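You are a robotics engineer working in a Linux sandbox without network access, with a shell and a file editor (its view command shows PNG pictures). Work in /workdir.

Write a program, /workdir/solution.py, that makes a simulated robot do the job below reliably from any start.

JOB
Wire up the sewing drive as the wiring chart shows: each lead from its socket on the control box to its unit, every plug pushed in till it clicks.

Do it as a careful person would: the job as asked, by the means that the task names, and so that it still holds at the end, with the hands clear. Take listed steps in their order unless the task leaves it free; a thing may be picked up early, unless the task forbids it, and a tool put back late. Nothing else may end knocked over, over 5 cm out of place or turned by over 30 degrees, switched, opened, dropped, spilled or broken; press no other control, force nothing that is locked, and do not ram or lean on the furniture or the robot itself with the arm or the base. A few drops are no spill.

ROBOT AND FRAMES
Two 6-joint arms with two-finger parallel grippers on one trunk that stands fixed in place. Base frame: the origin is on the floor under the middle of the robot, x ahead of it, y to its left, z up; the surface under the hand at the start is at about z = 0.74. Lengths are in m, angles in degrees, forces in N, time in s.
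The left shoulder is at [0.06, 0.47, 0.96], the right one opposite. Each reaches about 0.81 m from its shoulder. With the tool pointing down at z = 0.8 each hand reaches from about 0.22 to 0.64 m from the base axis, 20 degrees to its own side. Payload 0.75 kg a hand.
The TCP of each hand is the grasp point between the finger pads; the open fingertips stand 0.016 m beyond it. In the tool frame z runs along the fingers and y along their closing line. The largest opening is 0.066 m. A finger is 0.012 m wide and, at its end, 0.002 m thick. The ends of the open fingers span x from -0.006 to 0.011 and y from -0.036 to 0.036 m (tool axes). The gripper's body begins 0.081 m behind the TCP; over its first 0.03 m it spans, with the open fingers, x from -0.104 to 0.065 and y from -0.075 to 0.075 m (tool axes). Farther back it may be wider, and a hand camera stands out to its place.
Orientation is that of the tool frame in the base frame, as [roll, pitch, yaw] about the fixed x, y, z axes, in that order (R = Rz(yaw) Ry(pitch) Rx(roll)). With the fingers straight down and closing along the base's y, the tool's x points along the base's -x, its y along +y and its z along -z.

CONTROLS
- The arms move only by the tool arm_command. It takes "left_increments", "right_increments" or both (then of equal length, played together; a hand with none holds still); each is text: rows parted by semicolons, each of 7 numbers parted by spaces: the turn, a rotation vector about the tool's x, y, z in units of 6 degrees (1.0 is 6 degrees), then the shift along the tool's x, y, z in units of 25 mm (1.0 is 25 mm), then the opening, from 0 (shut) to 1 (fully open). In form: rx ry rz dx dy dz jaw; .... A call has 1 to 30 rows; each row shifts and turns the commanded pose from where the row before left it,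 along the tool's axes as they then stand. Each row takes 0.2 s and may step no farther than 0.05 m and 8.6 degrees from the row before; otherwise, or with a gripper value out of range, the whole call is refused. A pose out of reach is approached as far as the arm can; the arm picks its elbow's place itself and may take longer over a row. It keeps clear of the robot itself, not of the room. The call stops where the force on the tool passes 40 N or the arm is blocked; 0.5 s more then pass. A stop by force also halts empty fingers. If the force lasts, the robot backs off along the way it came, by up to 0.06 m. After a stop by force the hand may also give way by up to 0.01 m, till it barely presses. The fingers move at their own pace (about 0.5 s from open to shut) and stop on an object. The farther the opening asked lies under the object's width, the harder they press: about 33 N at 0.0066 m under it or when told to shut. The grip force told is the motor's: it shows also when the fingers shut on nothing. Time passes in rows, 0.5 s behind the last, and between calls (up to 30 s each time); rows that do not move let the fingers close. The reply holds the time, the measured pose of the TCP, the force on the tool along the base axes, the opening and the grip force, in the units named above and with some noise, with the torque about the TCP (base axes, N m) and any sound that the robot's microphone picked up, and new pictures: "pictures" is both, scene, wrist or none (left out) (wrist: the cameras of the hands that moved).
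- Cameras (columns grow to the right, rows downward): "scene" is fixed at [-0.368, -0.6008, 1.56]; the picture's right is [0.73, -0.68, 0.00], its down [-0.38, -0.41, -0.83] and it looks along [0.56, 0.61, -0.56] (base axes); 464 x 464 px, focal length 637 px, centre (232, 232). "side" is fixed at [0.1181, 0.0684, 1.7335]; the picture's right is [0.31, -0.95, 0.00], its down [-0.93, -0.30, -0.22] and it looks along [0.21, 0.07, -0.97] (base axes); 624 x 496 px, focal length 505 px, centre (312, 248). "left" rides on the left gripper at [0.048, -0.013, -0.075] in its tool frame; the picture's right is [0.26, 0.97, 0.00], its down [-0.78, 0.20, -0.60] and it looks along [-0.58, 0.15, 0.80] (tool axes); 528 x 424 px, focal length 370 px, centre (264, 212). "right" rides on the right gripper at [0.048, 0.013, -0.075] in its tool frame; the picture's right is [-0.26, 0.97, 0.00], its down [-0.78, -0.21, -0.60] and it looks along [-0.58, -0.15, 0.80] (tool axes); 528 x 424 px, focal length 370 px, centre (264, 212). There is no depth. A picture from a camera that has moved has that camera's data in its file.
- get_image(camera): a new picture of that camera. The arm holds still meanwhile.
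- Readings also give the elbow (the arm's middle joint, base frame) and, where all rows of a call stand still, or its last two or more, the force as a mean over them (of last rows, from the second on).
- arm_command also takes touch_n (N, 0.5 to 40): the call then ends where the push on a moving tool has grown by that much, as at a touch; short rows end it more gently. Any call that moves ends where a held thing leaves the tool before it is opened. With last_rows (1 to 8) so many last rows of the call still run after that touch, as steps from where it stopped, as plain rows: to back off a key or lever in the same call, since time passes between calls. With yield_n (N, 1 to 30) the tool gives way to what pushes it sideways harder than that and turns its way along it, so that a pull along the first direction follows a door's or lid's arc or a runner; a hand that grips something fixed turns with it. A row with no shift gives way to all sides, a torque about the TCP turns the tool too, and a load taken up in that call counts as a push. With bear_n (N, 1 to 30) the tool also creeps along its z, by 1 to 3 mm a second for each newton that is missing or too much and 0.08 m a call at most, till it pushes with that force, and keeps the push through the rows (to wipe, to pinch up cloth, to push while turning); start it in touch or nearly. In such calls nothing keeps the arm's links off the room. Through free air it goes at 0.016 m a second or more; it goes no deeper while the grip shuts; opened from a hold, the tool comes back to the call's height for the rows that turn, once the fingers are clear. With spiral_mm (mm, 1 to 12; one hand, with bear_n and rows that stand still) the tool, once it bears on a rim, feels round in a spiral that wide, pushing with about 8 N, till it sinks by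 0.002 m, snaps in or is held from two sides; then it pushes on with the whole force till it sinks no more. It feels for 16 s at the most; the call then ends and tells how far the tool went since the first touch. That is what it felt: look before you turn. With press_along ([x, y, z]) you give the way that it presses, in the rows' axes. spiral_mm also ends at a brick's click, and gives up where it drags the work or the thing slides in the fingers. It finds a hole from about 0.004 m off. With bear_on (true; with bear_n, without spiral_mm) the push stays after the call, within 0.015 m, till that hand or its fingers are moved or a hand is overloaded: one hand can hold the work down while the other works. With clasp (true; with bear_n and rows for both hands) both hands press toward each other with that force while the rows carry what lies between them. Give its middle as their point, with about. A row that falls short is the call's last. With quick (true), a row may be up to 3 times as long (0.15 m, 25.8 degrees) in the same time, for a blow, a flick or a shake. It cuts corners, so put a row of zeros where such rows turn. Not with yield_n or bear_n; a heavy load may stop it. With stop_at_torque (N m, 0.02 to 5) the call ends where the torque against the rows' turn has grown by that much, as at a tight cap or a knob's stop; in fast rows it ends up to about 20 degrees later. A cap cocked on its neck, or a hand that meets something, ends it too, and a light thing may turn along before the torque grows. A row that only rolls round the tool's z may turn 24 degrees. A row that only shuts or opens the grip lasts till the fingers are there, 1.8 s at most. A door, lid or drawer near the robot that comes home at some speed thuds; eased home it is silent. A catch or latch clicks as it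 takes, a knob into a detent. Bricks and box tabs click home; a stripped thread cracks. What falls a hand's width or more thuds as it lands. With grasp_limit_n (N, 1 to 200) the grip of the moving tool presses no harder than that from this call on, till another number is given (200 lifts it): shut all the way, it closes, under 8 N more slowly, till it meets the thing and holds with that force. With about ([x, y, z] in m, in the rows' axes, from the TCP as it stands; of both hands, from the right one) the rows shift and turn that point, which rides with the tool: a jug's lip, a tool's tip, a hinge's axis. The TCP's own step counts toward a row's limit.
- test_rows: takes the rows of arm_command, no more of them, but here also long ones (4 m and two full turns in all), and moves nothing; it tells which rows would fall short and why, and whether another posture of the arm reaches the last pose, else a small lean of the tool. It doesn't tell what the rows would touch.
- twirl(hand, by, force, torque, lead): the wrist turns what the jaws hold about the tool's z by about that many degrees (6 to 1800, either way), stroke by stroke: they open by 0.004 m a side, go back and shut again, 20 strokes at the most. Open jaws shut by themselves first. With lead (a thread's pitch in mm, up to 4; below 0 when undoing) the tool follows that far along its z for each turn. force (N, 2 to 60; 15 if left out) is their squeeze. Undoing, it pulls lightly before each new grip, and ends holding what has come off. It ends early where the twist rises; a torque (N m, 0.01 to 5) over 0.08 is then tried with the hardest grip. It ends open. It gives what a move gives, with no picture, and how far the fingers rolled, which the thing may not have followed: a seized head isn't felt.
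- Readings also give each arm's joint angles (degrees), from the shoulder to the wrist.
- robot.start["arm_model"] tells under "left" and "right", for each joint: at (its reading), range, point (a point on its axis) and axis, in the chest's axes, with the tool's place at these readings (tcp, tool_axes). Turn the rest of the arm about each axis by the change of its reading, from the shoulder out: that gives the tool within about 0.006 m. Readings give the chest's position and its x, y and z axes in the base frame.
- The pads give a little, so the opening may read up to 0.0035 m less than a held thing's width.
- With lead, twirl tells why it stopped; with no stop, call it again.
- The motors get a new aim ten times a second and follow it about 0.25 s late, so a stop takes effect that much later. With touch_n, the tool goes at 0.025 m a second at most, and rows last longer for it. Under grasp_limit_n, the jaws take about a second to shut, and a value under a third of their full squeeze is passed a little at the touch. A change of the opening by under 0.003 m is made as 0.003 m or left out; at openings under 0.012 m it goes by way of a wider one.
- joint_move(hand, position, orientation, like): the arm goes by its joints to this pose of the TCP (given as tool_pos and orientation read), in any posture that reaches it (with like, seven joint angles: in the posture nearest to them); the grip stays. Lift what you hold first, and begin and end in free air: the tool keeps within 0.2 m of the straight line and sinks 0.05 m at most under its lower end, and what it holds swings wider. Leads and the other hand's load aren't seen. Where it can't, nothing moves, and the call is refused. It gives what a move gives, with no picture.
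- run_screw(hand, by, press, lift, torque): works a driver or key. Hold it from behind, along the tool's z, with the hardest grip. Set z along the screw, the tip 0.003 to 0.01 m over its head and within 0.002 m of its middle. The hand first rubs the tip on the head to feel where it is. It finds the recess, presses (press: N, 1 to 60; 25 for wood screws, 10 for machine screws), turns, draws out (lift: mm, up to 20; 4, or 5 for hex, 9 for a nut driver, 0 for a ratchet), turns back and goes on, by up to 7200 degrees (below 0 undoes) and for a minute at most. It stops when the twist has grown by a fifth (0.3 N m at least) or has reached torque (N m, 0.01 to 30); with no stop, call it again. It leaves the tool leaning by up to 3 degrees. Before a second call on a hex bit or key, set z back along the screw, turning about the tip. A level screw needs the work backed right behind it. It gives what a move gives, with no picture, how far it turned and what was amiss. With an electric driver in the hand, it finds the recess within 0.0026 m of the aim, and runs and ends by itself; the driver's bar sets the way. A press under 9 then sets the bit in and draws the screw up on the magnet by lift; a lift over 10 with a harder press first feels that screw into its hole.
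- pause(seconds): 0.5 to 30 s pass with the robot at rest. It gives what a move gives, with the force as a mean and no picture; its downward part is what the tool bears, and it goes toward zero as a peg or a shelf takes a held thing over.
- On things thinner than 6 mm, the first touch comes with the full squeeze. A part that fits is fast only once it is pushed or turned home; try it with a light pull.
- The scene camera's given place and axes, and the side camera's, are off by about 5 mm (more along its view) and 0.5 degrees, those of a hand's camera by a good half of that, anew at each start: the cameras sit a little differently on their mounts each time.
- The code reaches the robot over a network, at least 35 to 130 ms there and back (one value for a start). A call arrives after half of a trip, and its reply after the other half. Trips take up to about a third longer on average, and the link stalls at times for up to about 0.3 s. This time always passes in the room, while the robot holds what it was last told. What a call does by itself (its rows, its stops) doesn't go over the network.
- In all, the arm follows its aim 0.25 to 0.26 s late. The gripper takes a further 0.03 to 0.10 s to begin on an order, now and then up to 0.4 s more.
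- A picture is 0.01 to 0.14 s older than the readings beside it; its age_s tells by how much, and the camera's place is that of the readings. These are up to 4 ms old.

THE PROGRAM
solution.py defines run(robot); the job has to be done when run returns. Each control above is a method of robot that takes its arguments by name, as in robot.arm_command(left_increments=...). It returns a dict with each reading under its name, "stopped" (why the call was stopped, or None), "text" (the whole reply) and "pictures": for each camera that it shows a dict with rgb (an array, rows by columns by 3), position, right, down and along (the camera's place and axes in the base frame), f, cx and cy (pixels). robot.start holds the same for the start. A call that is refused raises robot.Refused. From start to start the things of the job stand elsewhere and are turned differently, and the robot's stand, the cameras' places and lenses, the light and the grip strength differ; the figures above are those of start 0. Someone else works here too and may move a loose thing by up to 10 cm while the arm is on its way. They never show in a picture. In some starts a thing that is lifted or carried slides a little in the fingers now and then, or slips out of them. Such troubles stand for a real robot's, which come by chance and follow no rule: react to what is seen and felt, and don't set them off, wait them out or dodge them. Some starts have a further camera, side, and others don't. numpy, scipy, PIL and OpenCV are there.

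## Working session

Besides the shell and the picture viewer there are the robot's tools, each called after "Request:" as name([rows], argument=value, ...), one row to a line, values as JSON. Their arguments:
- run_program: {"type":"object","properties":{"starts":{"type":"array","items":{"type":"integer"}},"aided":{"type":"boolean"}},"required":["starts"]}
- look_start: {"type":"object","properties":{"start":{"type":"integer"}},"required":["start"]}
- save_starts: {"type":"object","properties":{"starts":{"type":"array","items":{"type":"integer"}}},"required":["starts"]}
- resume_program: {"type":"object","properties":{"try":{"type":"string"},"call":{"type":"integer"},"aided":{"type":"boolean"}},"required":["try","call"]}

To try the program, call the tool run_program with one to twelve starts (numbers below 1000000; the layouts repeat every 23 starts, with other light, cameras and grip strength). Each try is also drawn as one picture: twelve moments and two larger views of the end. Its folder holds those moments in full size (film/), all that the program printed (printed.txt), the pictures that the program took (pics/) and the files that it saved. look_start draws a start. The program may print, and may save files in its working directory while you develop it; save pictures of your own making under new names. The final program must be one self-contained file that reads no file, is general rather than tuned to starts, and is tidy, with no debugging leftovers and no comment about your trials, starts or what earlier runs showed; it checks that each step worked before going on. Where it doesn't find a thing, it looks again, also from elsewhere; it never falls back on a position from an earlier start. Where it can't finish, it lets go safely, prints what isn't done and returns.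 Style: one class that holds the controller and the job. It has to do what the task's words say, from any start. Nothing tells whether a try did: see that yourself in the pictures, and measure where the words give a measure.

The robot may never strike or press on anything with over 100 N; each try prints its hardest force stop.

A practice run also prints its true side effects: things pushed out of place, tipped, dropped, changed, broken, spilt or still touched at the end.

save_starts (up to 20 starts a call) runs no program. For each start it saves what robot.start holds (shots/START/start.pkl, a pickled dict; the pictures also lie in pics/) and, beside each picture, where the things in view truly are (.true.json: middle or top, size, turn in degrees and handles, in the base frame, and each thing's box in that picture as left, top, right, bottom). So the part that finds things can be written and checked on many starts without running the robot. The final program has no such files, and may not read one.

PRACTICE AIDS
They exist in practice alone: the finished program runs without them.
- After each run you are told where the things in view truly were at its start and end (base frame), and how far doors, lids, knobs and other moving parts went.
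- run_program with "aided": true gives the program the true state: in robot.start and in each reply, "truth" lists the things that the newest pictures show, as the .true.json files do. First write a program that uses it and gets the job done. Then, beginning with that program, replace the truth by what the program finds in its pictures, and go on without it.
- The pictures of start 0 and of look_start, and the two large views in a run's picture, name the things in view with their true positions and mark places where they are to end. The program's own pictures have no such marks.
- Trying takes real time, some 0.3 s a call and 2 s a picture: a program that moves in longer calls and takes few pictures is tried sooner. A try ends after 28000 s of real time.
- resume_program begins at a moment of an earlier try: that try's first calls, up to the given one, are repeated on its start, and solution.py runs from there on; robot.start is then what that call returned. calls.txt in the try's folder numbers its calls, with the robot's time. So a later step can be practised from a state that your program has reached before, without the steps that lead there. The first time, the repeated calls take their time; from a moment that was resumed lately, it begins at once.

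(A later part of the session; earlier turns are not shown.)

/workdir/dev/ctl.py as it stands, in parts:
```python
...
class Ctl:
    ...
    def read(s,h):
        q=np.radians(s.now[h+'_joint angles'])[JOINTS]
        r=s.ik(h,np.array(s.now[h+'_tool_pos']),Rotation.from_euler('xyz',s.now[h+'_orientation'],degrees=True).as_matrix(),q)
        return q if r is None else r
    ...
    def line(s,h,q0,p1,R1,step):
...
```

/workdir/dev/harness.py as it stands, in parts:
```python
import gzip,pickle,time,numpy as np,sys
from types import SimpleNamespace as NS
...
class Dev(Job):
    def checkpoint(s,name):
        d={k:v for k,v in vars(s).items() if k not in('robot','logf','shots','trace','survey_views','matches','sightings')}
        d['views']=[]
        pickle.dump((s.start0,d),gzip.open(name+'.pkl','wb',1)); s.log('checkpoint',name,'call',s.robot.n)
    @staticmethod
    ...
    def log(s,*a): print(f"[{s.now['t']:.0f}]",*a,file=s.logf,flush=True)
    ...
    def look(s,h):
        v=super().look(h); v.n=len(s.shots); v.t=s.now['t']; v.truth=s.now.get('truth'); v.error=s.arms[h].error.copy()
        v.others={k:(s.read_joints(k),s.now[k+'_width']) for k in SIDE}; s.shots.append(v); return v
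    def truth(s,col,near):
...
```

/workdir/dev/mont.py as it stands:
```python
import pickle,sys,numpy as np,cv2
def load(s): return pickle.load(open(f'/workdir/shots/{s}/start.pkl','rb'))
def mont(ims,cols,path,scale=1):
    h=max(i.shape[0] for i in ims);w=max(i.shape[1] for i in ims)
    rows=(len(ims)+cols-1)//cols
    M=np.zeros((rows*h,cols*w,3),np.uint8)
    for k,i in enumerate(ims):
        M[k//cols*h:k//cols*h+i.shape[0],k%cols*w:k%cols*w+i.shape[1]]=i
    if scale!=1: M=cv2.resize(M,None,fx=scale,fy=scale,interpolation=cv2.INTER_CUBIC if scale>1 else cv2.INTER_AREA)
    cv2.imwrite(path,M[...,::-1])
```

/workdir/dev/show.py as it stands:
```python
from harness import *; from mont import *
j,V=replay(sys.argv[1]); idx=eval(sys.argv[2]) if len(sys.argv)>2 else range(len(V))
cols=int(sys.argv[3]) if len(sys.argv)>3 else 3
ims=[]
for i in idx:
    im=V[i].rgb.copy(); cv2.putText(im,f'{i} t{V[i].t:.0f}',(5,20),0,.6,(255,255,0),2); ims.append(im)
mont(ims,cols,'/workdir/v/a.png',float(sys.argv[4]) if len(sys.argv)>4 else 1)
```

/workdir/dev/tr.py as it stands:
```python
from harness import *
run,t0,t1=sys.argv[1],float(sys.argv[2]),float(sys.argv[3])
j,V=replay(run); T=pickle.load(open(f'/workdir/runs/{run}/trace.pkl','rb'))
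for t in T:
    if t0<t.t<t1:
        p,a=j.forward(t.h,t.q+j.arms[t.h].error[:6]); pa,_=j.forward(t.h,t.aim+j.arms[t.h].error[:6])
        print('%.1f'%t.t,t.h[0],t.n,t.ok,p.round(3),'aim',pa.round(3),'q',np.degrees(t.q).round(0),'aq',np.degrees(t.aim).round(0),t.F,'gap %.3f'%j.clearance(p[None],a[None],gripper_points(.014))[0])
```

Request:
run_program(starts=[1,2,3,4], aided=true)

```text
start 1: the program ran to its end; ended at 1063 s after 731 calls; force stops 1, the hardest at 60 N; side effects: none; picture: runs/025_start1/film.png
truly, at the start (base frame, m): red lead middle [0.33, -0.071, 0.743]; red plug middle [0.417, 0.009, 0.747], turned -71.0 degrees; red plug middle [0.447, -0.082, 0.747], turned -69.0 degrees; yellow lead middle [0.293, 0.195, 0.743]; yellow plug middle [0.365, 0.291, 0.747], turned -62.0 degrees; yellow plug middle [0.412, 0.202, 0.747], turned -62.0 degrees; green lead middle [0.342, -0.294, 0.743]; green plug middle [0.415, -0.2, 0.747], turned -63.0 degrees; green plug middle [0.461, -0.289, 0.747], turned -63.0 degrees; purple lead middle [0.305, -0.161, 0.747]; purple plug middle [0.393, -0.088, 0.747], turned 144.0 degrees; purple plug middle [0.388, -0.158, 0.748], turned 75.0 degrees; keeper nut middle [0.404, 0.377, 0.749], turned -90.0 degrees; guide roller middle [0.254, 0.387, 0.747], turned -90.0 degrees; keeper plate middle [0.325, 0.413, 0.744], turned -90.0 degrees; keeper nut middle [0.404, 0.433, 0.749], turned -90.0 degrees
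truly, at the end (base frame, m): red lead middle [0.39, 0.125, 0.762]; red plug middle [0.482, 0.249, 0.782], turned -87.0 degrees; red plug middle [0.482, 0.022, 0.782], turned -92.0 degrees; yellow lead middle [0.382, 0.069, 0.763]; yellow plug middle [0.483, 0.16, 0.782], turned -89.0 degrees; yellow plug middle [0.483, -0.021, 0.782], turned -89.0 degrees; green lead middle [0.388, -0.048, 0.763]; green plug middle [0.483, 0.062, 0.782], turned -89.0 degrees; purple lead middle [0.386, -0.138, 0.763]; purple plug middle [0.482, -0.063, 0.781], turned -91.0 degrees; purple plug middle [0.482, -0.249, 0.782], turned -92.0 degrees; guide roller middle [0.254, 0.387, 0.747], turned -90.0 degrees; guide roller middle [0.254, 0.445, 0.747], turned -90.0 degrees; keeper plate middle [0.325, 0.413, 0.744], turned -90.0 degrees; black lock pin middle [0.365, 0.503, 0.771], turned -90.0 degrees; keeper nut middle [0.404, 0.377, 0.749], turned -90.0 degrees

start 2: the program did not end by itself; ended at 717 s after 528 calls; force stops 0; side effects: none; picture: runs/025_start2/film.png
truly, at the start (base frame, m): red lead middle [0.268, 0.039, 0.744]; red plug middle [0.384, 0.06, 0.747], turned -104.0 degrees; red plug middle [0.361, -0.035, 0.747], turned -106.0 degrees; yellow lead middle [0.307, 0.15, 0.743]; yellow plug middle [0.389, 0.237, 0.747], turned -68.0 degrees; yellow plug middle [0.427, 0.145, 0.747], turned -68.0 degrees; green lead middle [0.313, -0.256, 0.743]; green plug middle [0.427, -0.222, 0.747], turned -98.0 degrees; green plug middle [0.413, -0.321, 0.747], turned -98.0 degrees; purple lead middle [0.328, -0.025, 0.743]; purple plug middle [0.445, -0.046, 0.747], turned -125.0 degrees; purple plug middle [0.388, -0.128, 0.747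], turned -125.0 degrees; keeper nut middle [0.404, 0.327, 0.749], turned -90.0 degrees; guide roller middle [0.254, 0.337, 0.747], turned -90.0 degrees; keeper plate middle [0.325, 0.363, 0.744], turned -90.0 degrees; wiring chart middle [0.675, -0.059, 0.873], turned -88.0 degrees
truly, at the end (base frame, m): red lead middle [0.39, 0.081, 0.76]; red plug middle [0.481, 0.199, 0.782], turned -88.0 degrees; red plug middle [0.482, -0.03, 0.782], turned -88.0 degrees; yellow lead middle [0.307, 0.15, 0.743]; yellow plug middle [0.389, 0.237, 0.747], turned -68.0 degrees; yellow plug middle [0.427, 0.145, 0.747], turned -68.0 degrees; green lead middle [0.39, -0.102, 0.763]; green plug middle [0.482, 0.014, 0.782], turned -92.0 degrees; green plug middle [0.483, -0.21, 0.782], turned -90.0 degrees; purple lead middle [0.387, -0.187, 0.76]; purple plug middle [0.482, -0.112, 0.781], turned -92.0 degrees; purple plug middle [0.482, -0.299, 0.782], turned -93.0 degrees; black lock pin middle [0.365, 0.453, 0.771], turned -90.0 degrees; guide roller middle [0.254, 0.337, 0.747], turned -90.0 degrees; guide roller middle [0.254, 0.395, 0.747], turned -90.0 degrees; keeper plate middle [0.325, 0.363, 0.744], turned -90.0 degrees

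start 3: the program did not end by itself; ended at 549 s after 411 calls; force stops 0; side effects: none; picture: runs/025_start3/film.png
truly, at the start (base frame, m): red lead middle [0.272, 0.054, 0.743]; red plug middle [0.376, 0.11, 0.747], turned -86.0 degrees; red plug middle [0.383, 0.011, 0.747], turned -86.0 degrees; yellow lead middle [0.264, 0.309, 0.743]; yellow plug middle [0.381, 0.286, 0.747], turned -126.0 degrees; yellow plug middle [0.322, 0.205, 0.747], turned -126.0 degrees; green lead middle [0.265, -0.141, 0.744]; green plug middle [0.365, -0.077, 0.747], turned -83.0 degrees; green plug middle [0.379, -0.176, 0.747], turned -82.0 degrees; purple lead middle [0.269, -0.08, 0.743]; purple plug middle [0.381, -0.041, 0.747], turned -96.0 degrees; purple plug middle [0.372, -0.14, 0.747], turned -96.0 degrees; wiring chart middle [0.622, -0.003, 0.873], turned -91.0 degrees; keeper nut middle [0.354, 0.377, 0.749], turned -90.0 degrees; keeper plate middle [0.275, 0.413, 0.744], turned -90.0 degrees; arm handle middle [0.419, 0.433, 0.771], turned -90.0 degrees
truly, at the end (base frame, m): red lead middle [0.341, 0.134, 0.761]; red plug middle [0.433, 0.25, 0.782], turned -89.0 degrees; red plug middle [0.433, 0.021, 0.782], turned -89.0 degrees; yellow lead middle [0.252, 0.315, 0.743]; yellow plug middle [0.381, 0.286, 0.747], turned -126.0 degrees; yellow plug middle [0.286, 0.204, 0.747], turned -130.0 degrees; green lead middle [0.302, -0.161, 0.754]; green plug middle [0.362, -0.078, 0.748], turned -67.0 degrees; green plug middle [0.432, -0.161, 0.783], turned -89.0 degrees; purple lead middle [0.332, -0.156, 0.76]; purple plug middle [0.431, -0.064, 0.781], turned -88.0 degrees; purple plug middle [0.433, -0.25, 0.782], turned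 -91.0 degrees; keeper nut middle [0.354, 0.377, 0.749], turned -90.0 degrees; keeper plate middle [0.275, 0.413, 0.744], turned -90.0 degrees; black lock pin middle [0.315, 0.503, 0.771], turned -90.0 degrees; green stop pin middle [0.359, 0.503, 0.78], turned -90.0 degrees

start 4: the program ran to its end; ended at 1231 s after 802 calls; force stops 1, the hardest at 40 N; side effects: none; picture: runs/025_start4/film.png
truly, at the start (base frame, m): red lead middle [0.306, 0.026, 0.744]; red plug middle [0.388, 0.111, 0.747], turned -66.0 degrees; red plug middle [0.425, 0.022, 0.747], turned -71.0 degrees; yellow lead middle [0.307, 0.243, 0.743]; yellow plug middle [0.421, 0.28, 0.747], turned -97.0 degrees; yellow plug middle [0.409, 0.181, 0.747], turned -97.0 degrees; green lead middle [0.288, -0.136, 0.743]; green plug middle [0.382, -0.062, 0.747], turned -77.0 degrees; green plug middle [0.405, -0.159, 0.747], turned -77.0 degrees; purple lead middle [0.382, 0.002, 0.743]; purple plug middle [0.482, 0.069, 0.747], turned -81.0 degrees; purple plug middle [0.497, -0.031, 0.747], turned -81.0 degrees; guide roller middle [0.304, 0.487, 0.747], turned -90.0 degrees; keeper nut middle [0.454, 0.477, 0.749], turned -90.0 degrees; keeper plate middle [0.375, 0.513, 0.744], turned -90.0 degrees
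truly, at the end (base frame, m): red lead middle [0.438, 0.234, 0.764]; red plug middle [0.532, 0.349, 0.781], turned -88.0 degrees; red plug middle [0.532, 0.121, 0.781], turned -90.0 degrees; yellow lead middle [0.444, 0.19, 0.764]; yellow plug middle [0.532, 0.26, 0.783], turned -90.0 degrees; yellow plug middle [0.532, 0.079, 0.782], turned -91.0 degrees; green lead middle [0.437, 0.054, 0.763]; green plug middle [0.533, 0.163, 0.782], turned -89.0 degrees; green plug middle [0.531, -0.059, 0.781], turned -91.0 degrees; purple lead middle [0.433, -0.051, 0.761]; purple plug middle [0.533, 0.037, 0.782], turned -90.0 degrees; purple plug middle [0.532, -0.15, 0.782], turned -90.0 degrees; guide roller middle [0.304, 0.487, 0.747], turned -90.0 degrees; keeper plate middle [0.375, 0.513, 0.744], turned -90.0 degrees; guide roller middle [0.304, 0.545, 0.747], turned -90.0 degrees; keeper nut middle [0.454, 0.477, 0.749], turned -90.0 degrees
```

```bash
cd /workdir/dev; python3 sumry.py 025; tail -8 ../runs/025_start2/printed.txt; tail -8 ../runs/025_start3/printed.txt
```

```text
Traceback (most recent call last):
  File "/workdir/dev/sumry.py", line 14, in <module>
    elif w[1]=='!': o.append('!'+l[l.index("['")+2:][:75])
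                                   ~~~~~~~^^^^^^
ValueError: substring not found
```

```bash
cd /workdir/dev; ls ../runs/025_start2; tail -8 ../runs/025_start2/printed.txt; tail -8 ../runs/025_start3/printed.txt; grep -h ' ! ' ../runs/025*/log.txt | cut -c1-200; tail -3 ../runs/025_start2/calls.txt | cut -c1-200
```

```text
calls.txt
film
film.png
log.txt
pics
printed.txt
s1.pkl
s10.pkl
s11.pkl
s2.pkl
s3.pkl
s4.pkl
s5.pkl
s6.pkl
s7.pkl
s8.pkl
s9.pkl
solution.py
[442]   ! right ['stopped in row 4 (right hand): the force on the tool passed its limit at 60 N (the readings are from after the stop); the commanded pose is now the measured one']
[442]  ! SNAG right ['snag'] [ 0.35  -0.217  0.873]
[485]  ! SNAG right ['snag'] [ 0.387 -0.049  0.814]
[533]   ! right ["right hand out of reach, approached as far as the arm can: row 1 (row 1: the arm would meet the robot's body; short by 0.008 m and 0.0 degrees)"]
[533]  ! SNAG right ['snag'] [ 0.28  -0.2    0.764]
[744]  ! SNAG left ['snag'] [0.364 0.075 0.82 ]
[811]  ! SNAG left ['snag'] [0.366 0.05  0.816]
[431]  ! SNAG right ['snag'] [ 0.387 -0.089  0.815]
[381]  ! SNAG left ['snag'] [ 0.318 -0.081  0.767]
[483]   ! left ["left hand out of reach, approached as far as the arm can: row 2 (row 2: the arm would meet the robot's body; short by 0.01 m and 0.0 degrees)"]
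[483]  ! SNAG left ['snag'] [0.274 0.21  0.764]
[484]   ! left ["left hand out of reach, approached as far as the arm can: row 1 (row 1: the arm would meet the robot's body; short by 0.016 m and 1.0 degrees)"]
[484]  ! SNAG left ['snag'] [0.273 0.209 0.764]
[524]  ! SNAG left ['snag'] [ 0.319 -0.085  0.761]
[334]  ! SNAG left ['snag'] [0.425 0.155 0.771]
[337]   ! left ['stopped in row 3 (left hand): the force on the tool passed its limit at 40 N (the readings are from after the stop); the commanded pose is now the measured one']
[337]  ! SNAG left ['snag'] [0.434 0.171 0.818]
526 713.6 s arm_command
527 713.9 s get_image
528 717.3 s arm_command
```

```bash
cd /workdir/dev; wc -c ../runs/025*/printed.txt; free -m; cat /sys/fs/cgroup/memory.max 2>/dev/null; cat /sys/fs/cgroup/memory.events 2>/dev/null; tail -5 ../runs/025_start2/log.txt | cut -c1-250;  tail -5 ../runs/025_start3/log.txt | cut -c1-250; df -h /workdir | tail -1; du -sh ../runs; ls ../runs/025_start2/pics | wc -l
```

```text
0 ../runs/025_start1/printed.txt
0 ../runs/025_start2/printed.txt
0 ../runs/025_start3/printed.txt
0 ../runs/025_start4/printed.txt
0 total
               total        used        free      shared  buff/cache   available
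Mem:            3984         330        3469          13         407        3654
Swap:              0           0           0
[691]  push True steps 11 Fmax 26 waist 6.3 [([0.482, 0.014, 0.783], -2.0, 89)] | -11.4,0.0,-0.6 -8.5,-0.9,0.1 -3.5,1.1,0.1 -1.1,-0.3,-0.8 0.1,-0.0,-0.1 0.9,-0.0,-0.1 1.7,0.1,-0.1 2.7,0.1,-0.4 2.8,0.0,-0.4 3.6,0.2,-0.2 5.0,-0.1,-0.5 5.2,0.1,-0.5 5.9,
[700] RESULT True wired
[700] checkpoint s11 call 518
[717] scan False pic 104 [('y', 427, 146, 22), ('y', 389, 238, 22)]
[717] WORK yellow [0.428 0.147 0.747] -> C [ 0.501 -0.068  0.782]
[504] WORK green [ 0.363 -0.086  0.747] -> A [0.445 0.067 0.782]
[522]  grip True left cost 10.68 lean 20 roll -8 along -40 w 21 depth 2.0 draw [-78. -11.] pic 83 w 0.0036 moved [0.3 1.4 0.4] z 7.7 tilt -1.9 miss [ 1.  -2.4 -2.1]
[524]  ! SNAG left ['snag'] [ 0.319 -0.085  0.761]
[533] RESULT False SETBACK
[533] checkpoint s9 call 401
/dev/vda        252G  4.0G   78G   5% /
2.5G	../runs
216
```

```bash
cd /workdir/dev; python3 - <<'E'
import re
s=open('sumry.py').read()
s=s.replace("""o.append('!'+l[l.index("['")+2:][:75])""","""o.append('!'+l[l.index("[",2)+2:][:45].replace("snag'] ",'snag'))""")
open('sumry.py','w').write(s)
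s=open('harness.py').read()
s=s.replace("s.shots.append(v); return v","s.shots.append(NS(**{k:x for k,x in vars(v).items() if k not in('grey','free')})); return v")
s=s.replace("s.log('checkpoint',name,'call',s.robot.n)","s.log('checkpoint',name,'call',s.robot.n,'rss',resource.getrusage(0).ru_maxrss>>10,'cpu %.0f'%time.process_time())").replace("import gzip,","import resource,gzip,")
open('harness.py','w').write(s)
E
python3 sumry.py 025; cut -c1-190 ../runs/025_start1/log.txt | grep -v 'checkpoint\| held\| hole\| push\| check '
```

```text
025_start1 [1058] | [107]r>MO: l +8/19 | [171]r>B: l +7/20 | [237]p>LA: r +9/27 | [298]p>D: l laid | [352]p>D: r +6/24 | [412]g>A: r !stopped in row 4 (right hand): the force on t !snag[ 0.35  -0.217  0.873] | [457]g>A: r !snag[ 0.387 -0.049  0.814] laid | [511]g>FO: r !right hand out of reach, approached as far as !snag[ 0.28  -0.2    0.764] | [556]g>FO: r +9/28 | [632]g>A: l +8/24 | [712]y>C: l !snag[0.364 0.075 0.82 ] laid | [775]y>C: l !snag[0.366 0.05  0.816] laid | [841]y>TR: l +8/23 | [917]y>C: r | [980]y>C: r +5/24 
   checks 8.3 8. 8.9 8.7 8.5 8.7 8.3 9.9
025_start2 [717] | [106]p>LA: r +13/20 | [171]p>D: r +9/21 | [230]r>MO: l +9/19 | [291]r>B: r laid | [346]r>B: r +9/23 | [407]g>A: r !snag[ 0.387 -0.089  0.815] laid | [457]g>FO: r laid | [507]g>FO: r +9/19 | [575]g>A: r laid | [638]g>A: l +11/26 | [717]y>C: 
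   checks 
025_start3 [533] | [108]r>MO: l +8/20 | [169]r>B: l +8/23 | [232]p>LA: r +9/20 | [295]p>D: r +11/18 | [360]g>A: l !snag[ 0.318 -0.081  0.767] SETBACK | [405]g>FO: r +9/17 | [464]y>C: l !left hand out of reach, approached as far as  !snag[0.274 0.21  0.764] !left hand out of reach, approached as far as  !snag[0.273 0.209 0.764] SETBACK | [504]g>A: l !snag[ 0.319 -0.085  0.761] SETBACK 
   checks 
025_start4 [1226] | [112]r>MO: l +11/23 | [184]r>B: l +11/28 | [257]y>C: l laid | [311]y>C: l !snag[0.425 0.155 0.771] !stopped in row 3 (left hand): the force on th !snag[0.434 0.171 0.818] laid SETBACK | [362]y>C: l laid | [418]y>C: l laid | [485]y>C: l +15/32 | [566]g>A: lGRIPFAIL(pic84) SETBACK | [620]g>A: l +8/19 | [706]g>FO: r +11/22 | [792]y>TR: l | [845]y>TR: l +15/23 | [934]p>LA: r laid | [997]p>LA: r +7/22 | [1078]p>D: l laid | [1142]p>D: l +8/18 
   checks 9.6 9.3 8.8 9.7 9.7 9.9 9.1 7.4
[73] True True [ 0.4971 -0.0055 -0.4585] 61
[73] left [ 0.13 -0.43  0.19 -2.2  -0.95  5.52 -0.2  -0.14 -0.19] [-1.9528  1.606   2.6641] [0.44 1.51 0.68 0.3  0.39 0.98]
[73] right [-0.8  -0.2   0.01  0.7   1.93  0.17 -0.27  0.11 -0.04] [-0.3296  3.0974  0.6697] [0.61 1.54 1.07 0.36 0.2  0.56]
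[107] scan False pic 25 [('r', 444, -86, 20), ('r', 415, 4, 18), ('p', 389, -92, 53), ('y', 363, 285, 27), ('p', 384, -162, -16), ('y', 409, 196, 27), ('g', 411, -204, 26), ('g', 455, -293, 
[107] WORK red [0.415 0.005 0.747] -> MOTOR [0.499 0.245 0.782]
[124]  grip True left cost 0.21 lean 18 roll -4 along 0 w 28 depth 4.4 draw [0. 0.] pic 26 w 0.0135 moved [0.8 0.8 0.7] z 8.2 tilt 0.3 miss [ 0.  -1.   0.3]
[156] RESULT True wired
[171] scan False pic 33 [('r', 395, -64, -67), ('p', 376, 17, 65), ('y', 362, 285, 27), ('y', 409, 196, 27), ('p', 385, -148, -54), ('g', 411, -204, 26), ('g', 455, -294, 25)]
[171] WORK red [ 0.396 -0.065  0.747] -> B [0.497 0.016 0.782]
[190]  grip True left cost 0.20 lean 26 roll 0 along -2 w 28 depth 5.1 draw [ 0. -0.] pic 35 w 0.0135 moved [-1.5 -0.   0.8] z 8.2 tilt 0.3 miss [ 0.7 -0.2  0.4]
[221] RESULT True wired
[237] scan False pic 42 [('p', 402, -127, -31), ('y', 363, 284, 27), ('y', 409, 195, 27), ('g', 410, -205, 26), ('g', 455, -295, 25), ('p', 438, 66, 12)]
[237] WORK purple [ 0.402 -0.127  0.747] -> LAMP [ 0.495 -0.255  0.782]
[252]  grip True right cost 0.01 lean 21 roll 0 along 0 w 28 depth 5.4 draw [ 0. -0.] pic 43 w 0.0137 moved [-0.3 -0.1  0.2] z 7.7 tilt -0.2 miss [ 0.8 -0.9  0.4]
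[282] RESULT True wired
[298] scan False pic 50 [('y', 363, 284, 27), ('y', 409, 195, 27), ('p', 382, 66, 76), ('g', 456, -294, 25), ('g', 411, -204, 26)]
[298] WORK purple [0.383 0.066 0.747] -> D [ 0.497 -0.068  0.782]
[316]  grip True left cost 0.37 lean 0 roll 8 along 1 w 28 depth 4.9 draw [12. 38.] pic 52 w 0.0137 moved [0.6 1.1 1.1] z 8.9 tilt -1.2 miss [0.4 0.2 0.9]
[329]  laid at [ 0.411 -0.025  0.751] 20
[337] RESULT True moved
[352] scan False pic 58 [('p', 413, -27, 44), ('y', 363, 285, 27), ('y', 409, 197, 27), ('g', 411, -204, 26), ('g', 455, -294, 26)]
[352] WORK purple [ 0.413 -0.027  0.747] -> D [ 0.497 -0.068  0.782]
[368]  grip True right cost 0.00 lean 21 roll 0 along 0 w 28 depth 5.5 draw [0. 0.] pic 59 w 0.0135 moved [-0.4 -1.5  0.3] z 7.9 tilt -0.3 miss [0.2 0.8 0.2]
[396] RESULT True wired
[412] scan False pic 66 [('y', 409, 197, 27), ('y', 363, 286, 27), ('g', 411, -204, 26), ('g', 455, -294, 24)]
[412] WORK green [ 0.411 -0.205  0.747] -> A [0.498 0.058 0.782]
[429]  grip True right cost 4.70 lean 0 roll -24 along -19 w 21 depth 1.6 draw [-65.   1.] pic 68 w 0.0079 moved [-0.2 -1.4  0.3] z 7.5 tilt -0.6 miss [ 1.   0.2 -0.4]
[442]   ! right ['stopped in row 4 (right hand): the force on the tool passed its limit at 60 N (the readings are from after the stop); the commanded pose is now the measured one']
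[442]  ! SNAG right ['snag'] [ 0.35  -0.217  0.873]
[442] RESULT True moved
[457] scan False pic 73 [('y', 409, 196, 27), ('y', 363, 285, 27), ('g', 355, -201, 39), ('g', 455, -294, 25)]
[457] WORK green [ 0.355 -0.201  0.747] -> A [0.498 0.058 0.782]
[474]  grip True right cost 0.44 lean 0 roll -8 along 6 w 28 depth 4.4 draw [31. 26.] pic 75 w 0.0135 moved [ 0.  -0.9  0.4] z 7.7 tilt -0.4 miss [-0.3  0.7 -0.1]
[485]  ! SNAG right ['snag'] [ 0.387 -0.049  0.814]
[488]  laid at [ 0.382 -0.048  0.754] -22
[495] RESULT True moved
[511] scan False pic 81 [('y', 363, 285, 27), ('y', 409, 196, 27), ('g', 389, -219, -22), ('g', 375, -50, 5)]
[511] WORK green [ 0.39  -0.22   0.747] -> FOOT LIFT [ 0.496 -0.165  0.782]
[528]  grip True right cost 6.40 lean 40 roll 0 along -40 w 21 depth 2.2 draw [-65.   1.] pic 83 w 0.0027 moved [-0.1 -1.2  0.2] z 7.5 tilt 0.1 miss [ 0.6  1.2 -1.9]
[533]   ! right ["right hand out of reach, approached as far as the arm can: row 1 (row 1: the arm would meet the robot's body; short by 0.008 m and 0.0 degrees)"]
[533]  ! SNAG right ['snag'] [ 0.28  -0.2    0.764]
[538] RESULT True moved
[556] scan False pic 88 [('y', 363, 286, 27), ('y', 409, 197, 27), ('g', 375, -50, 6), ('g', 324, -219, -25)]
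[556] WORK green [ 0.324 -0.219  0.747] -> FOOT LIFT [ 0.496 -0.165  0.782]
[575]  grip True right cost 0.00 lean 21 roll 0 along 0 w 28 depth 5.2 draw [ 0. -0.] pic 89 w 0.0135 moved [ 0.6 -0.6  0.3] z 7.6 tilt 0.0 miss [ 0.1 -0.2  0.2]
[614] RESULT True wired
[632] scan False pic 96 [('y', 409, 196, 27), ('y', 363, 285, 27), ('g', 380, -45, 27)]
[632] WORK green [ 0.38  -0.045  0.747] -> A [0.498 0.058 0.782]
[655]  grip True left cost 1.33 lean 18 roll -8 along 2 w 21 depth 3.7 draw [18.  9.] pic 98 w 0.0135 moved [1.2 1.  0.5] z 7.9 tilt -0.3 miss [ 0.6 -1.2  1. ]
[694] RESULT True wired
[712] scan False pic 105 [('y', 409, 197, 27), ('y', 363, 286, 27)]
[712] WORK yellow [0.41  0.197 0.747] -> C [ 0.497 -0.026  0.782]
[734]  grip True left cost 0.34 lean 20 roll 8 along 1 w 21 depth 4.0 draw [0. 0.] pic 107 w 0.0135 moved [1.2 0.9 0.5] z 8.3 tilt 0.4 miss [ 1.  -1.4  1. ]
[744]  ! SNAG left ['snag'] [0.364 0.075 0.82 ]
[748]  laid at [0.364 0.075 0.753] 11
[756] RESULT True moved
[775] scan False pic 113 [('y', 361, 280, 38), ('y', 367, 75, -11)]
[775] WORK yellow [0.368 0.075 0.747] -> C [ 0.497 -0.026  0.782]
[800]  grip True left cost 1.68 lean 10 roll -16 along 6 w 21 depth 2.9 draw [39. -8.] pic 115 w 0.0137 moved [-0.2 -0.6  0.4] z 8.1 tilt 0.3 miss [ 1.2 -1.2  0.5]
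[811]  ! SNAG left ['snag'] [0.366 0.05  0.816]
[814]  laid at [0.357 0.047 0.753] 11
[823] RESULT True moved
[841] scan False pic 121 [('y', 348, 254, 39), ('y', 358, 50, -8)]
[841] WORK yellow [0.349 0.255 0.747] -> TREADLE [0.498 0.155 0.782]
[862]  grip True left cost 0.00 lean 22 roll 0 along 0 w 28 depth 5.6 draw [0. 0.] pic 122 w 0.0137 moved [1.6 1.1 0.3] z 8.0 tilt 0.4 miss [ 0.5 -1.6  0.8]
[899] RESULT True wired
[917] scan False pic 129 [('y', 365, 38, -42)]
[917] WORK yellow [0.365 0.039 0.747] -> C [ 0.497 -0.026  0.782]
[946]  grip True right cost 9.43 lean -10 roll -8 along -40 w 21 depth 2.3 draw [-65.   1.] pic 131 w 0.0025 moved [1.1 0.7 0.1] z 7.4 tilt 0.1 miss [ 0.4  0.1 -1.4]
[961] RESULT True moved
[980] scan False pic 136 [('y', 301, 30, -70)]
[980] WORK yellow [0.302 0.03  0.748] -> C [ 0.497 -0.026  0.782]
[998]  grip True right cost 1.71 lean 18 roll 8 along 4 w 21 depth 3.8 draw [ 0. -0.] pic 137 w 0.0135 moved [-0.2  0.7  0.4] z 8.0 tilt 0.2 miss [-1.3 -1.2 -0.5]
[1035] RESULT True wired
```

```bash
cd /workdir/dev; python3 show.py 025_start1 "[65,66,67,68,71,72]" 3 1; python3 tr.py 025_start1 425 446 | cut -c1-220; grep -n ' 4[234][0-9]\.' ../runs/025_start1/calls.txt | head -30
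```

```text
425.1 r 1 True [ 0.394 -0.2    0.77 ] aim [ 0.395 -0.203  0.771] q [ 50.  39.  93. -26.  59.  37.] aq [ 49.  39.  94. -26.  58.  38.] [-5.7 -5.6  2.6] gap 0.012
425.9 r 1 True [ 0.397 -0.202  0.768] aim [ 0.396 -0.207  0.765] q [ 49.  40.  93. -26.  58.  37.] aq [ 49.  40.  94. -26.  58.  38.] [-0.7 -0.5  1.6] gap 0.008
426.7 r 1 True [ 0.394 -0.207  0.761] aim [ 0.39  -0.217  0.754] q [ 49.  41.  93. -26.  59.  37.] aq [ 48.  41.  95. -26.  58.  38.] [1.8 3.  6.5] gap 0.007
427.5 r 1 True [ 0.394 -0.207  0.761] aim [ 0.397 -0.212  0.757] q [ 49.  41.  93. -26.  59.  38.] aq [ 48.  41.  93. -26.  58.  38.] [-8.3 -6.9  6.9] gap 0.006
428.3 r 1 True [ 0.394 -0.207  0.761] aim [ 0.4   -0.211  0.756] q [ 49.  41.  93. -26.  60.  37.] aq [ 48.  41.  93. -26.  58.  38.] [-10.9  -7.1  10.6] gap 0.006
429.3 r 1 True [ 0.398 -0.206  0.76 ] aim [ 0.4   -0.211  0.756] q [ 49.  41.  92. -26.  60.  37.] aq [ 48.  41.  93. -26.  58.  38.] [-7.9 -5.4  8.7] gap 0.004
430.4 r 3 True [ 0.378 -0.208  0.761] aim [ 0.374 -0.208  0.765] q [ 50.  40.  96. -25.  59.  40.] aq [ 51.  38.  97. -25.  58.  40.] [ 5.9  6.3 -4.3] gap 0.020
431.4 r 2 True [ 0.354 -0.207  0.762] aim [ 0.35  -0.206  0.766] q [ 53.  37. 100. -26.  57.  43.] aq [ 54.  36. 101. -25.  56.  43.] [ 5.3  6.1 -3.6] gap 0.046
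432.4 r 2 True [ 0.337 -0.207  0.764] aim [ 0.328 -0.205  0.767] q [ 55.  36. 103. -25.  57.  45.] aq [ 56.  35. 104. -25.  56.  45.] [ 8.   5.3 -4.6] gap 0.063
433.4 r 1 True [ 0.336 -0.206  0.765] aim [ 0.336 -0.204  0.77 ] q [ 55.  36. 103. -25.  57.  45.] aq [ 55.  35. 103. -25.  56.  45.] [ 8.1  5.2 -4.1] gap 0.064
435.4 r 7 True [ 0.332 -0.196  0.828] aim [ 0.317 -0.187  0.837] q [ 57.  28. 101. -24.  66.  43.] aq [ 59.  27. 101. -22.  67.  43.] [16.8  3.7 -8.2] gap 0.086
440.9 r 1 True [ 0.332 -0.196  0.829] aim [ 0.33  -0.194  0.835] q [ 57.  28. 101. -24.  66.  43.] aq [ 57.  27. 101. -24.  66.  43.] [16.4  4.3 -7.4] gap 0.087
442.2 r 11 False [ 0.35  -0.217  0.873] aim [ 0.277 -0.362  1.023] q [ 51.  20. 103. -20.  66.  41.] aq [ 27. -22. 119.  -1.  80.  26.] [-3.5 -3.6  0.4] gap 0.105
444.1 l 6 True [0.309 0.218 1.003] aim [0.309 0.214 1.012] q [-42.   5.  95.  -3.  88. -48.] aq [-43.   4.  95.  -3.  88. -48.] [-4.7  5.5 -2.8] gap 0.184
316:316 420.5 s arm_command
317:317 421.7 s arm_command
318:318 422.9 s arm_command
319:319 422.9 s get_image
320:320 424.3 s arm_command
321:321 425.1 s arm_command
322:322 425.9 s arm_command
323:323 426.7 s arm_command
324:324 427.5 s arm_command
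325:325 428.3 s arm_command
326:326 429.3 s arm_command
327:327 430.4 s arm_command
328:328 431.4 s arm_command
329:329 432.4 s arm_command
330:330 433.4 s arm_command
331:331 435.4 s arm_command
332:332 440.9 s arm_command
333:333 442.2 s arm_command
334:334 444.1 s arm_command
335:335 444.2 s get_image
336:336 446.6 s arm_command
337:337 446.6 s get_image
338:338 449.9 s arm_command
```

View /workdir/v/a.png

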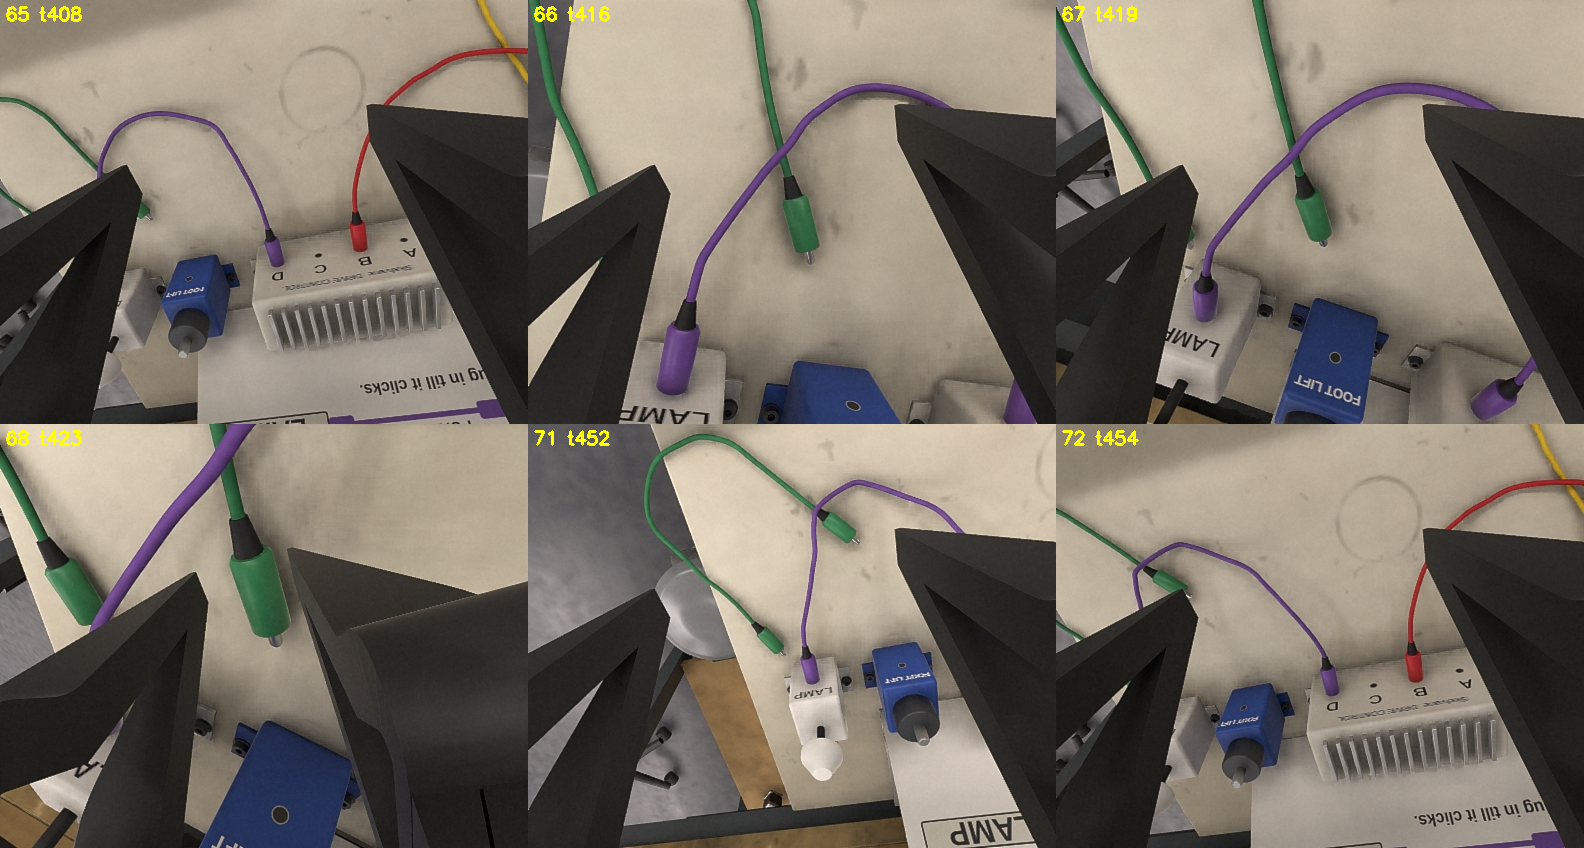

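```bash
cd /workdir/dev; cat plot.py; ls ../shots/0 ../shots/0/pics; python3 -c "
import json
d=json.load(open('../shots/1/pics/000_scene.true.json'))
print(str(d)[:1500])"
```

```text
import numpy as np,cv2
def plots(series,path,cols=3,w=420,h=260):
    ims=[]
    for title,curves in series:
        im=np.full((h,w,3),255,np.uint8)
        X=np.concatenate([np.array(c[0],float) for c in curves]);Y=np.concatenate([np.array(c[1],float) for c in curves])
        x0,x1,y0,y1=X.min(),X.max()+1e-9,Y.min(),Y.max()+1e-9
        for k,c in enumerate(curves):
            P=np.c_[40+(np.array(c[0])-x0)/(x1-x0)*(w-50),h-20-(np.array(c[1])-y0)/(y1-y0)*(h-40)].astype(int)
            col=[(200,0,0),(0,140,0),(0,0,220),(0,0,0),(0,160,200),(200,0,200)][k%6]
            if len(c)<3: cv2.polylines(im,[P],False,col,1,cv2.LINE_AA)
            for p in P: cv2.circle(im,tuple(map(int,p)),1,col,-1)
        for t,o in((title,(60,12)),(f'{y1:.2f}',(0,24)),(f'{y0:.2f}',(0,h-20)),(f'{x0:.2f}',(40,h-5)),(f'{x1:.2f}',(w-50,h-5))): cv2.putText(im,t,o,0,.4,(0,0,0),1,cv2.LINE_AA)
        ims.append(im)
    while len(ims)%cols: ims.append(np.full((h,w,3),255,np.uint8))
    cv2.imwrite(path,np.vstack([np.hstack(ims[i:i+cols]) for i in range(0,len(ims),cols)]))
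../shots/0:
pics
start.pkl

../shots/0/pics:
000_left.json
000_left.png
000_left.true.json
000_right.json
000_right.png
000_right.true.json
000_scene.json
000_scene.png
000_scene.true.json
000_side.json
000_side.png
000_side.true.json
{'time_s': 0.0, 'things': [{'name': 'red lead', 'centre': [0.33, -0.071, 0.743], 'corners': [[0.395, 0.001, 0.747], [0.273, -0.045, 0.742], [0.297, -0.12, 0.742], [0.425, -0.09, 0.747]], 'top_z': 0.747, 'box': [264, 235, 343, 278]}, {'name': 'red plug', 'centre': [0.417, 0.009, 0.747], 'size': [0.015, 0.015, 0.052], 'yaw': -71.0, 'tilt': 90, 'foot_top_z': [0.74, 0.755], 'box': [236, 266, 264, 274]}, {'name': 'red plug', 'centre': [0.447, -0.082, 0.747], 'size': [0.015, 0.015, 0.052], 'yaw': -69.0, 'tilt': 90, 'foot_top_z': [0.74, 0.755], 'box': [238, 233, 264, 240]}, {'name': 'yellow lead', 'centre': [0.293, 0.195, 0.743], 'corners': [[0.344, 0.279, 0.747], [0.237, 0.215, 0.742], [0.262, 0.138, 0.742], [0.391, 0.191, 0.747]], 'top_z': 0.747, 'box': [227, 344, 329, 408]}, {'name': 'yellow plug', 'centre': [0.365, 0.291, 0.747], 'size': [0.015, 0.015, 0.052], 'yaw': -62.0, 'tilt': 90, 'foot_top_z': [0.74, 0.755], 'box': [199, 401, 236, 414]}, {'name': 'yellow plug', 'centre': [0.412, 0.202, 0.747], 'size': [0.015, 0.015, 0.052], 'yaw': -62.0, 'tilt': 90, 'foot_top_z': [0.74, 0.755], 'box': [194, 345, 228, 357]}, {'name': 'green lead', 'centre': [0.342, -0.294, 0.743], 'corners': [[0.394, -0.211, 0.747], [0.287, -0.274, 0.742], [0.31, -0.351, 0.742], [0.44, -0.3, 0.747]], 'top_z': 0.747, 'box': [288, 178, 359, 208]}, {'name': 'green plug', 'centre': [0.415, -0.2, 0.747], 'size': [0.015, 0.015, 0.052], 'yaw': -63.0, 'tilt': 90, 'foot_top_z': [0.74, 0.755], 'box': [272, 203, 297, 
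```

```bash
cd /workdir/dev; cat > lay.py <<'E'
import json,glob,numpy as np,cv2
from mont import *
C=dict(red=(220,0,0),green=(0,150,60),yellow=(220,180,0),purple=(140,50,200))
ims=[]
for s in range(23):
    T={}
    for f in glob.glob(f'../shots/{s}/pics/*.true.json'):
        for t in json.load(open(f))['things']: T[(t['name'],tuple(t['centre']))]=t
    T=list(T.values())
    nut=min([t['centre'] for t in T if t['name']=='keeper nut'],key=lambda c:c[1],default=None)
    fx,ry=(nut[0]+.096,nut[1]-.377) if nut else (.5,0)
    im=np.full((200,400,3),255,np.uint8); P=lambda p:(int(200-(p[1]-ry)*500),int(25+(fx-p[0])*500))
    for a,c in((.25,'red'),(.16,'yellow'),(.063,'green'),(.021,'red'),(-.021,'yellow'),(-.063,'purple'),(-.16,'green'),(-.25,'purple')):
        cv2.circle(im,P((fx,ry+a)),5,C[c],-1)
    cv2.line(im,P((fx,0)),P((0,0)),(200,200,200),1)
    for t in T:
        c=t['name'].split()[0]
        if t['name'].endswith(' plug'):
            a=np.radians(t['yaw']+90); d=np.array([np.cos(a),np.sin(a)]); p=np.array(t['centre'][:2]); cv2.line(im,P(p-.02*d),P(p+.02*d),C[c],6)
        if t['name'].endswith(' lead'): cv2.polylines(im,[np.array([P(p) for p in t['corners']])],False,C[c],1,cv2.LINE_AA)
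    cv2.putText(im,f'{s} x{fx:.2f} y{ry:.2f}',(5,195),0,.5,(0,0,0),1); cv2.rectangle(im,(0,0),(399,199),(0,0,0),1); ims.append(im)
mont(ims,4,'/workdir/v/a.png',1)
E
python3 lay.py
```

```text
(no output)
```

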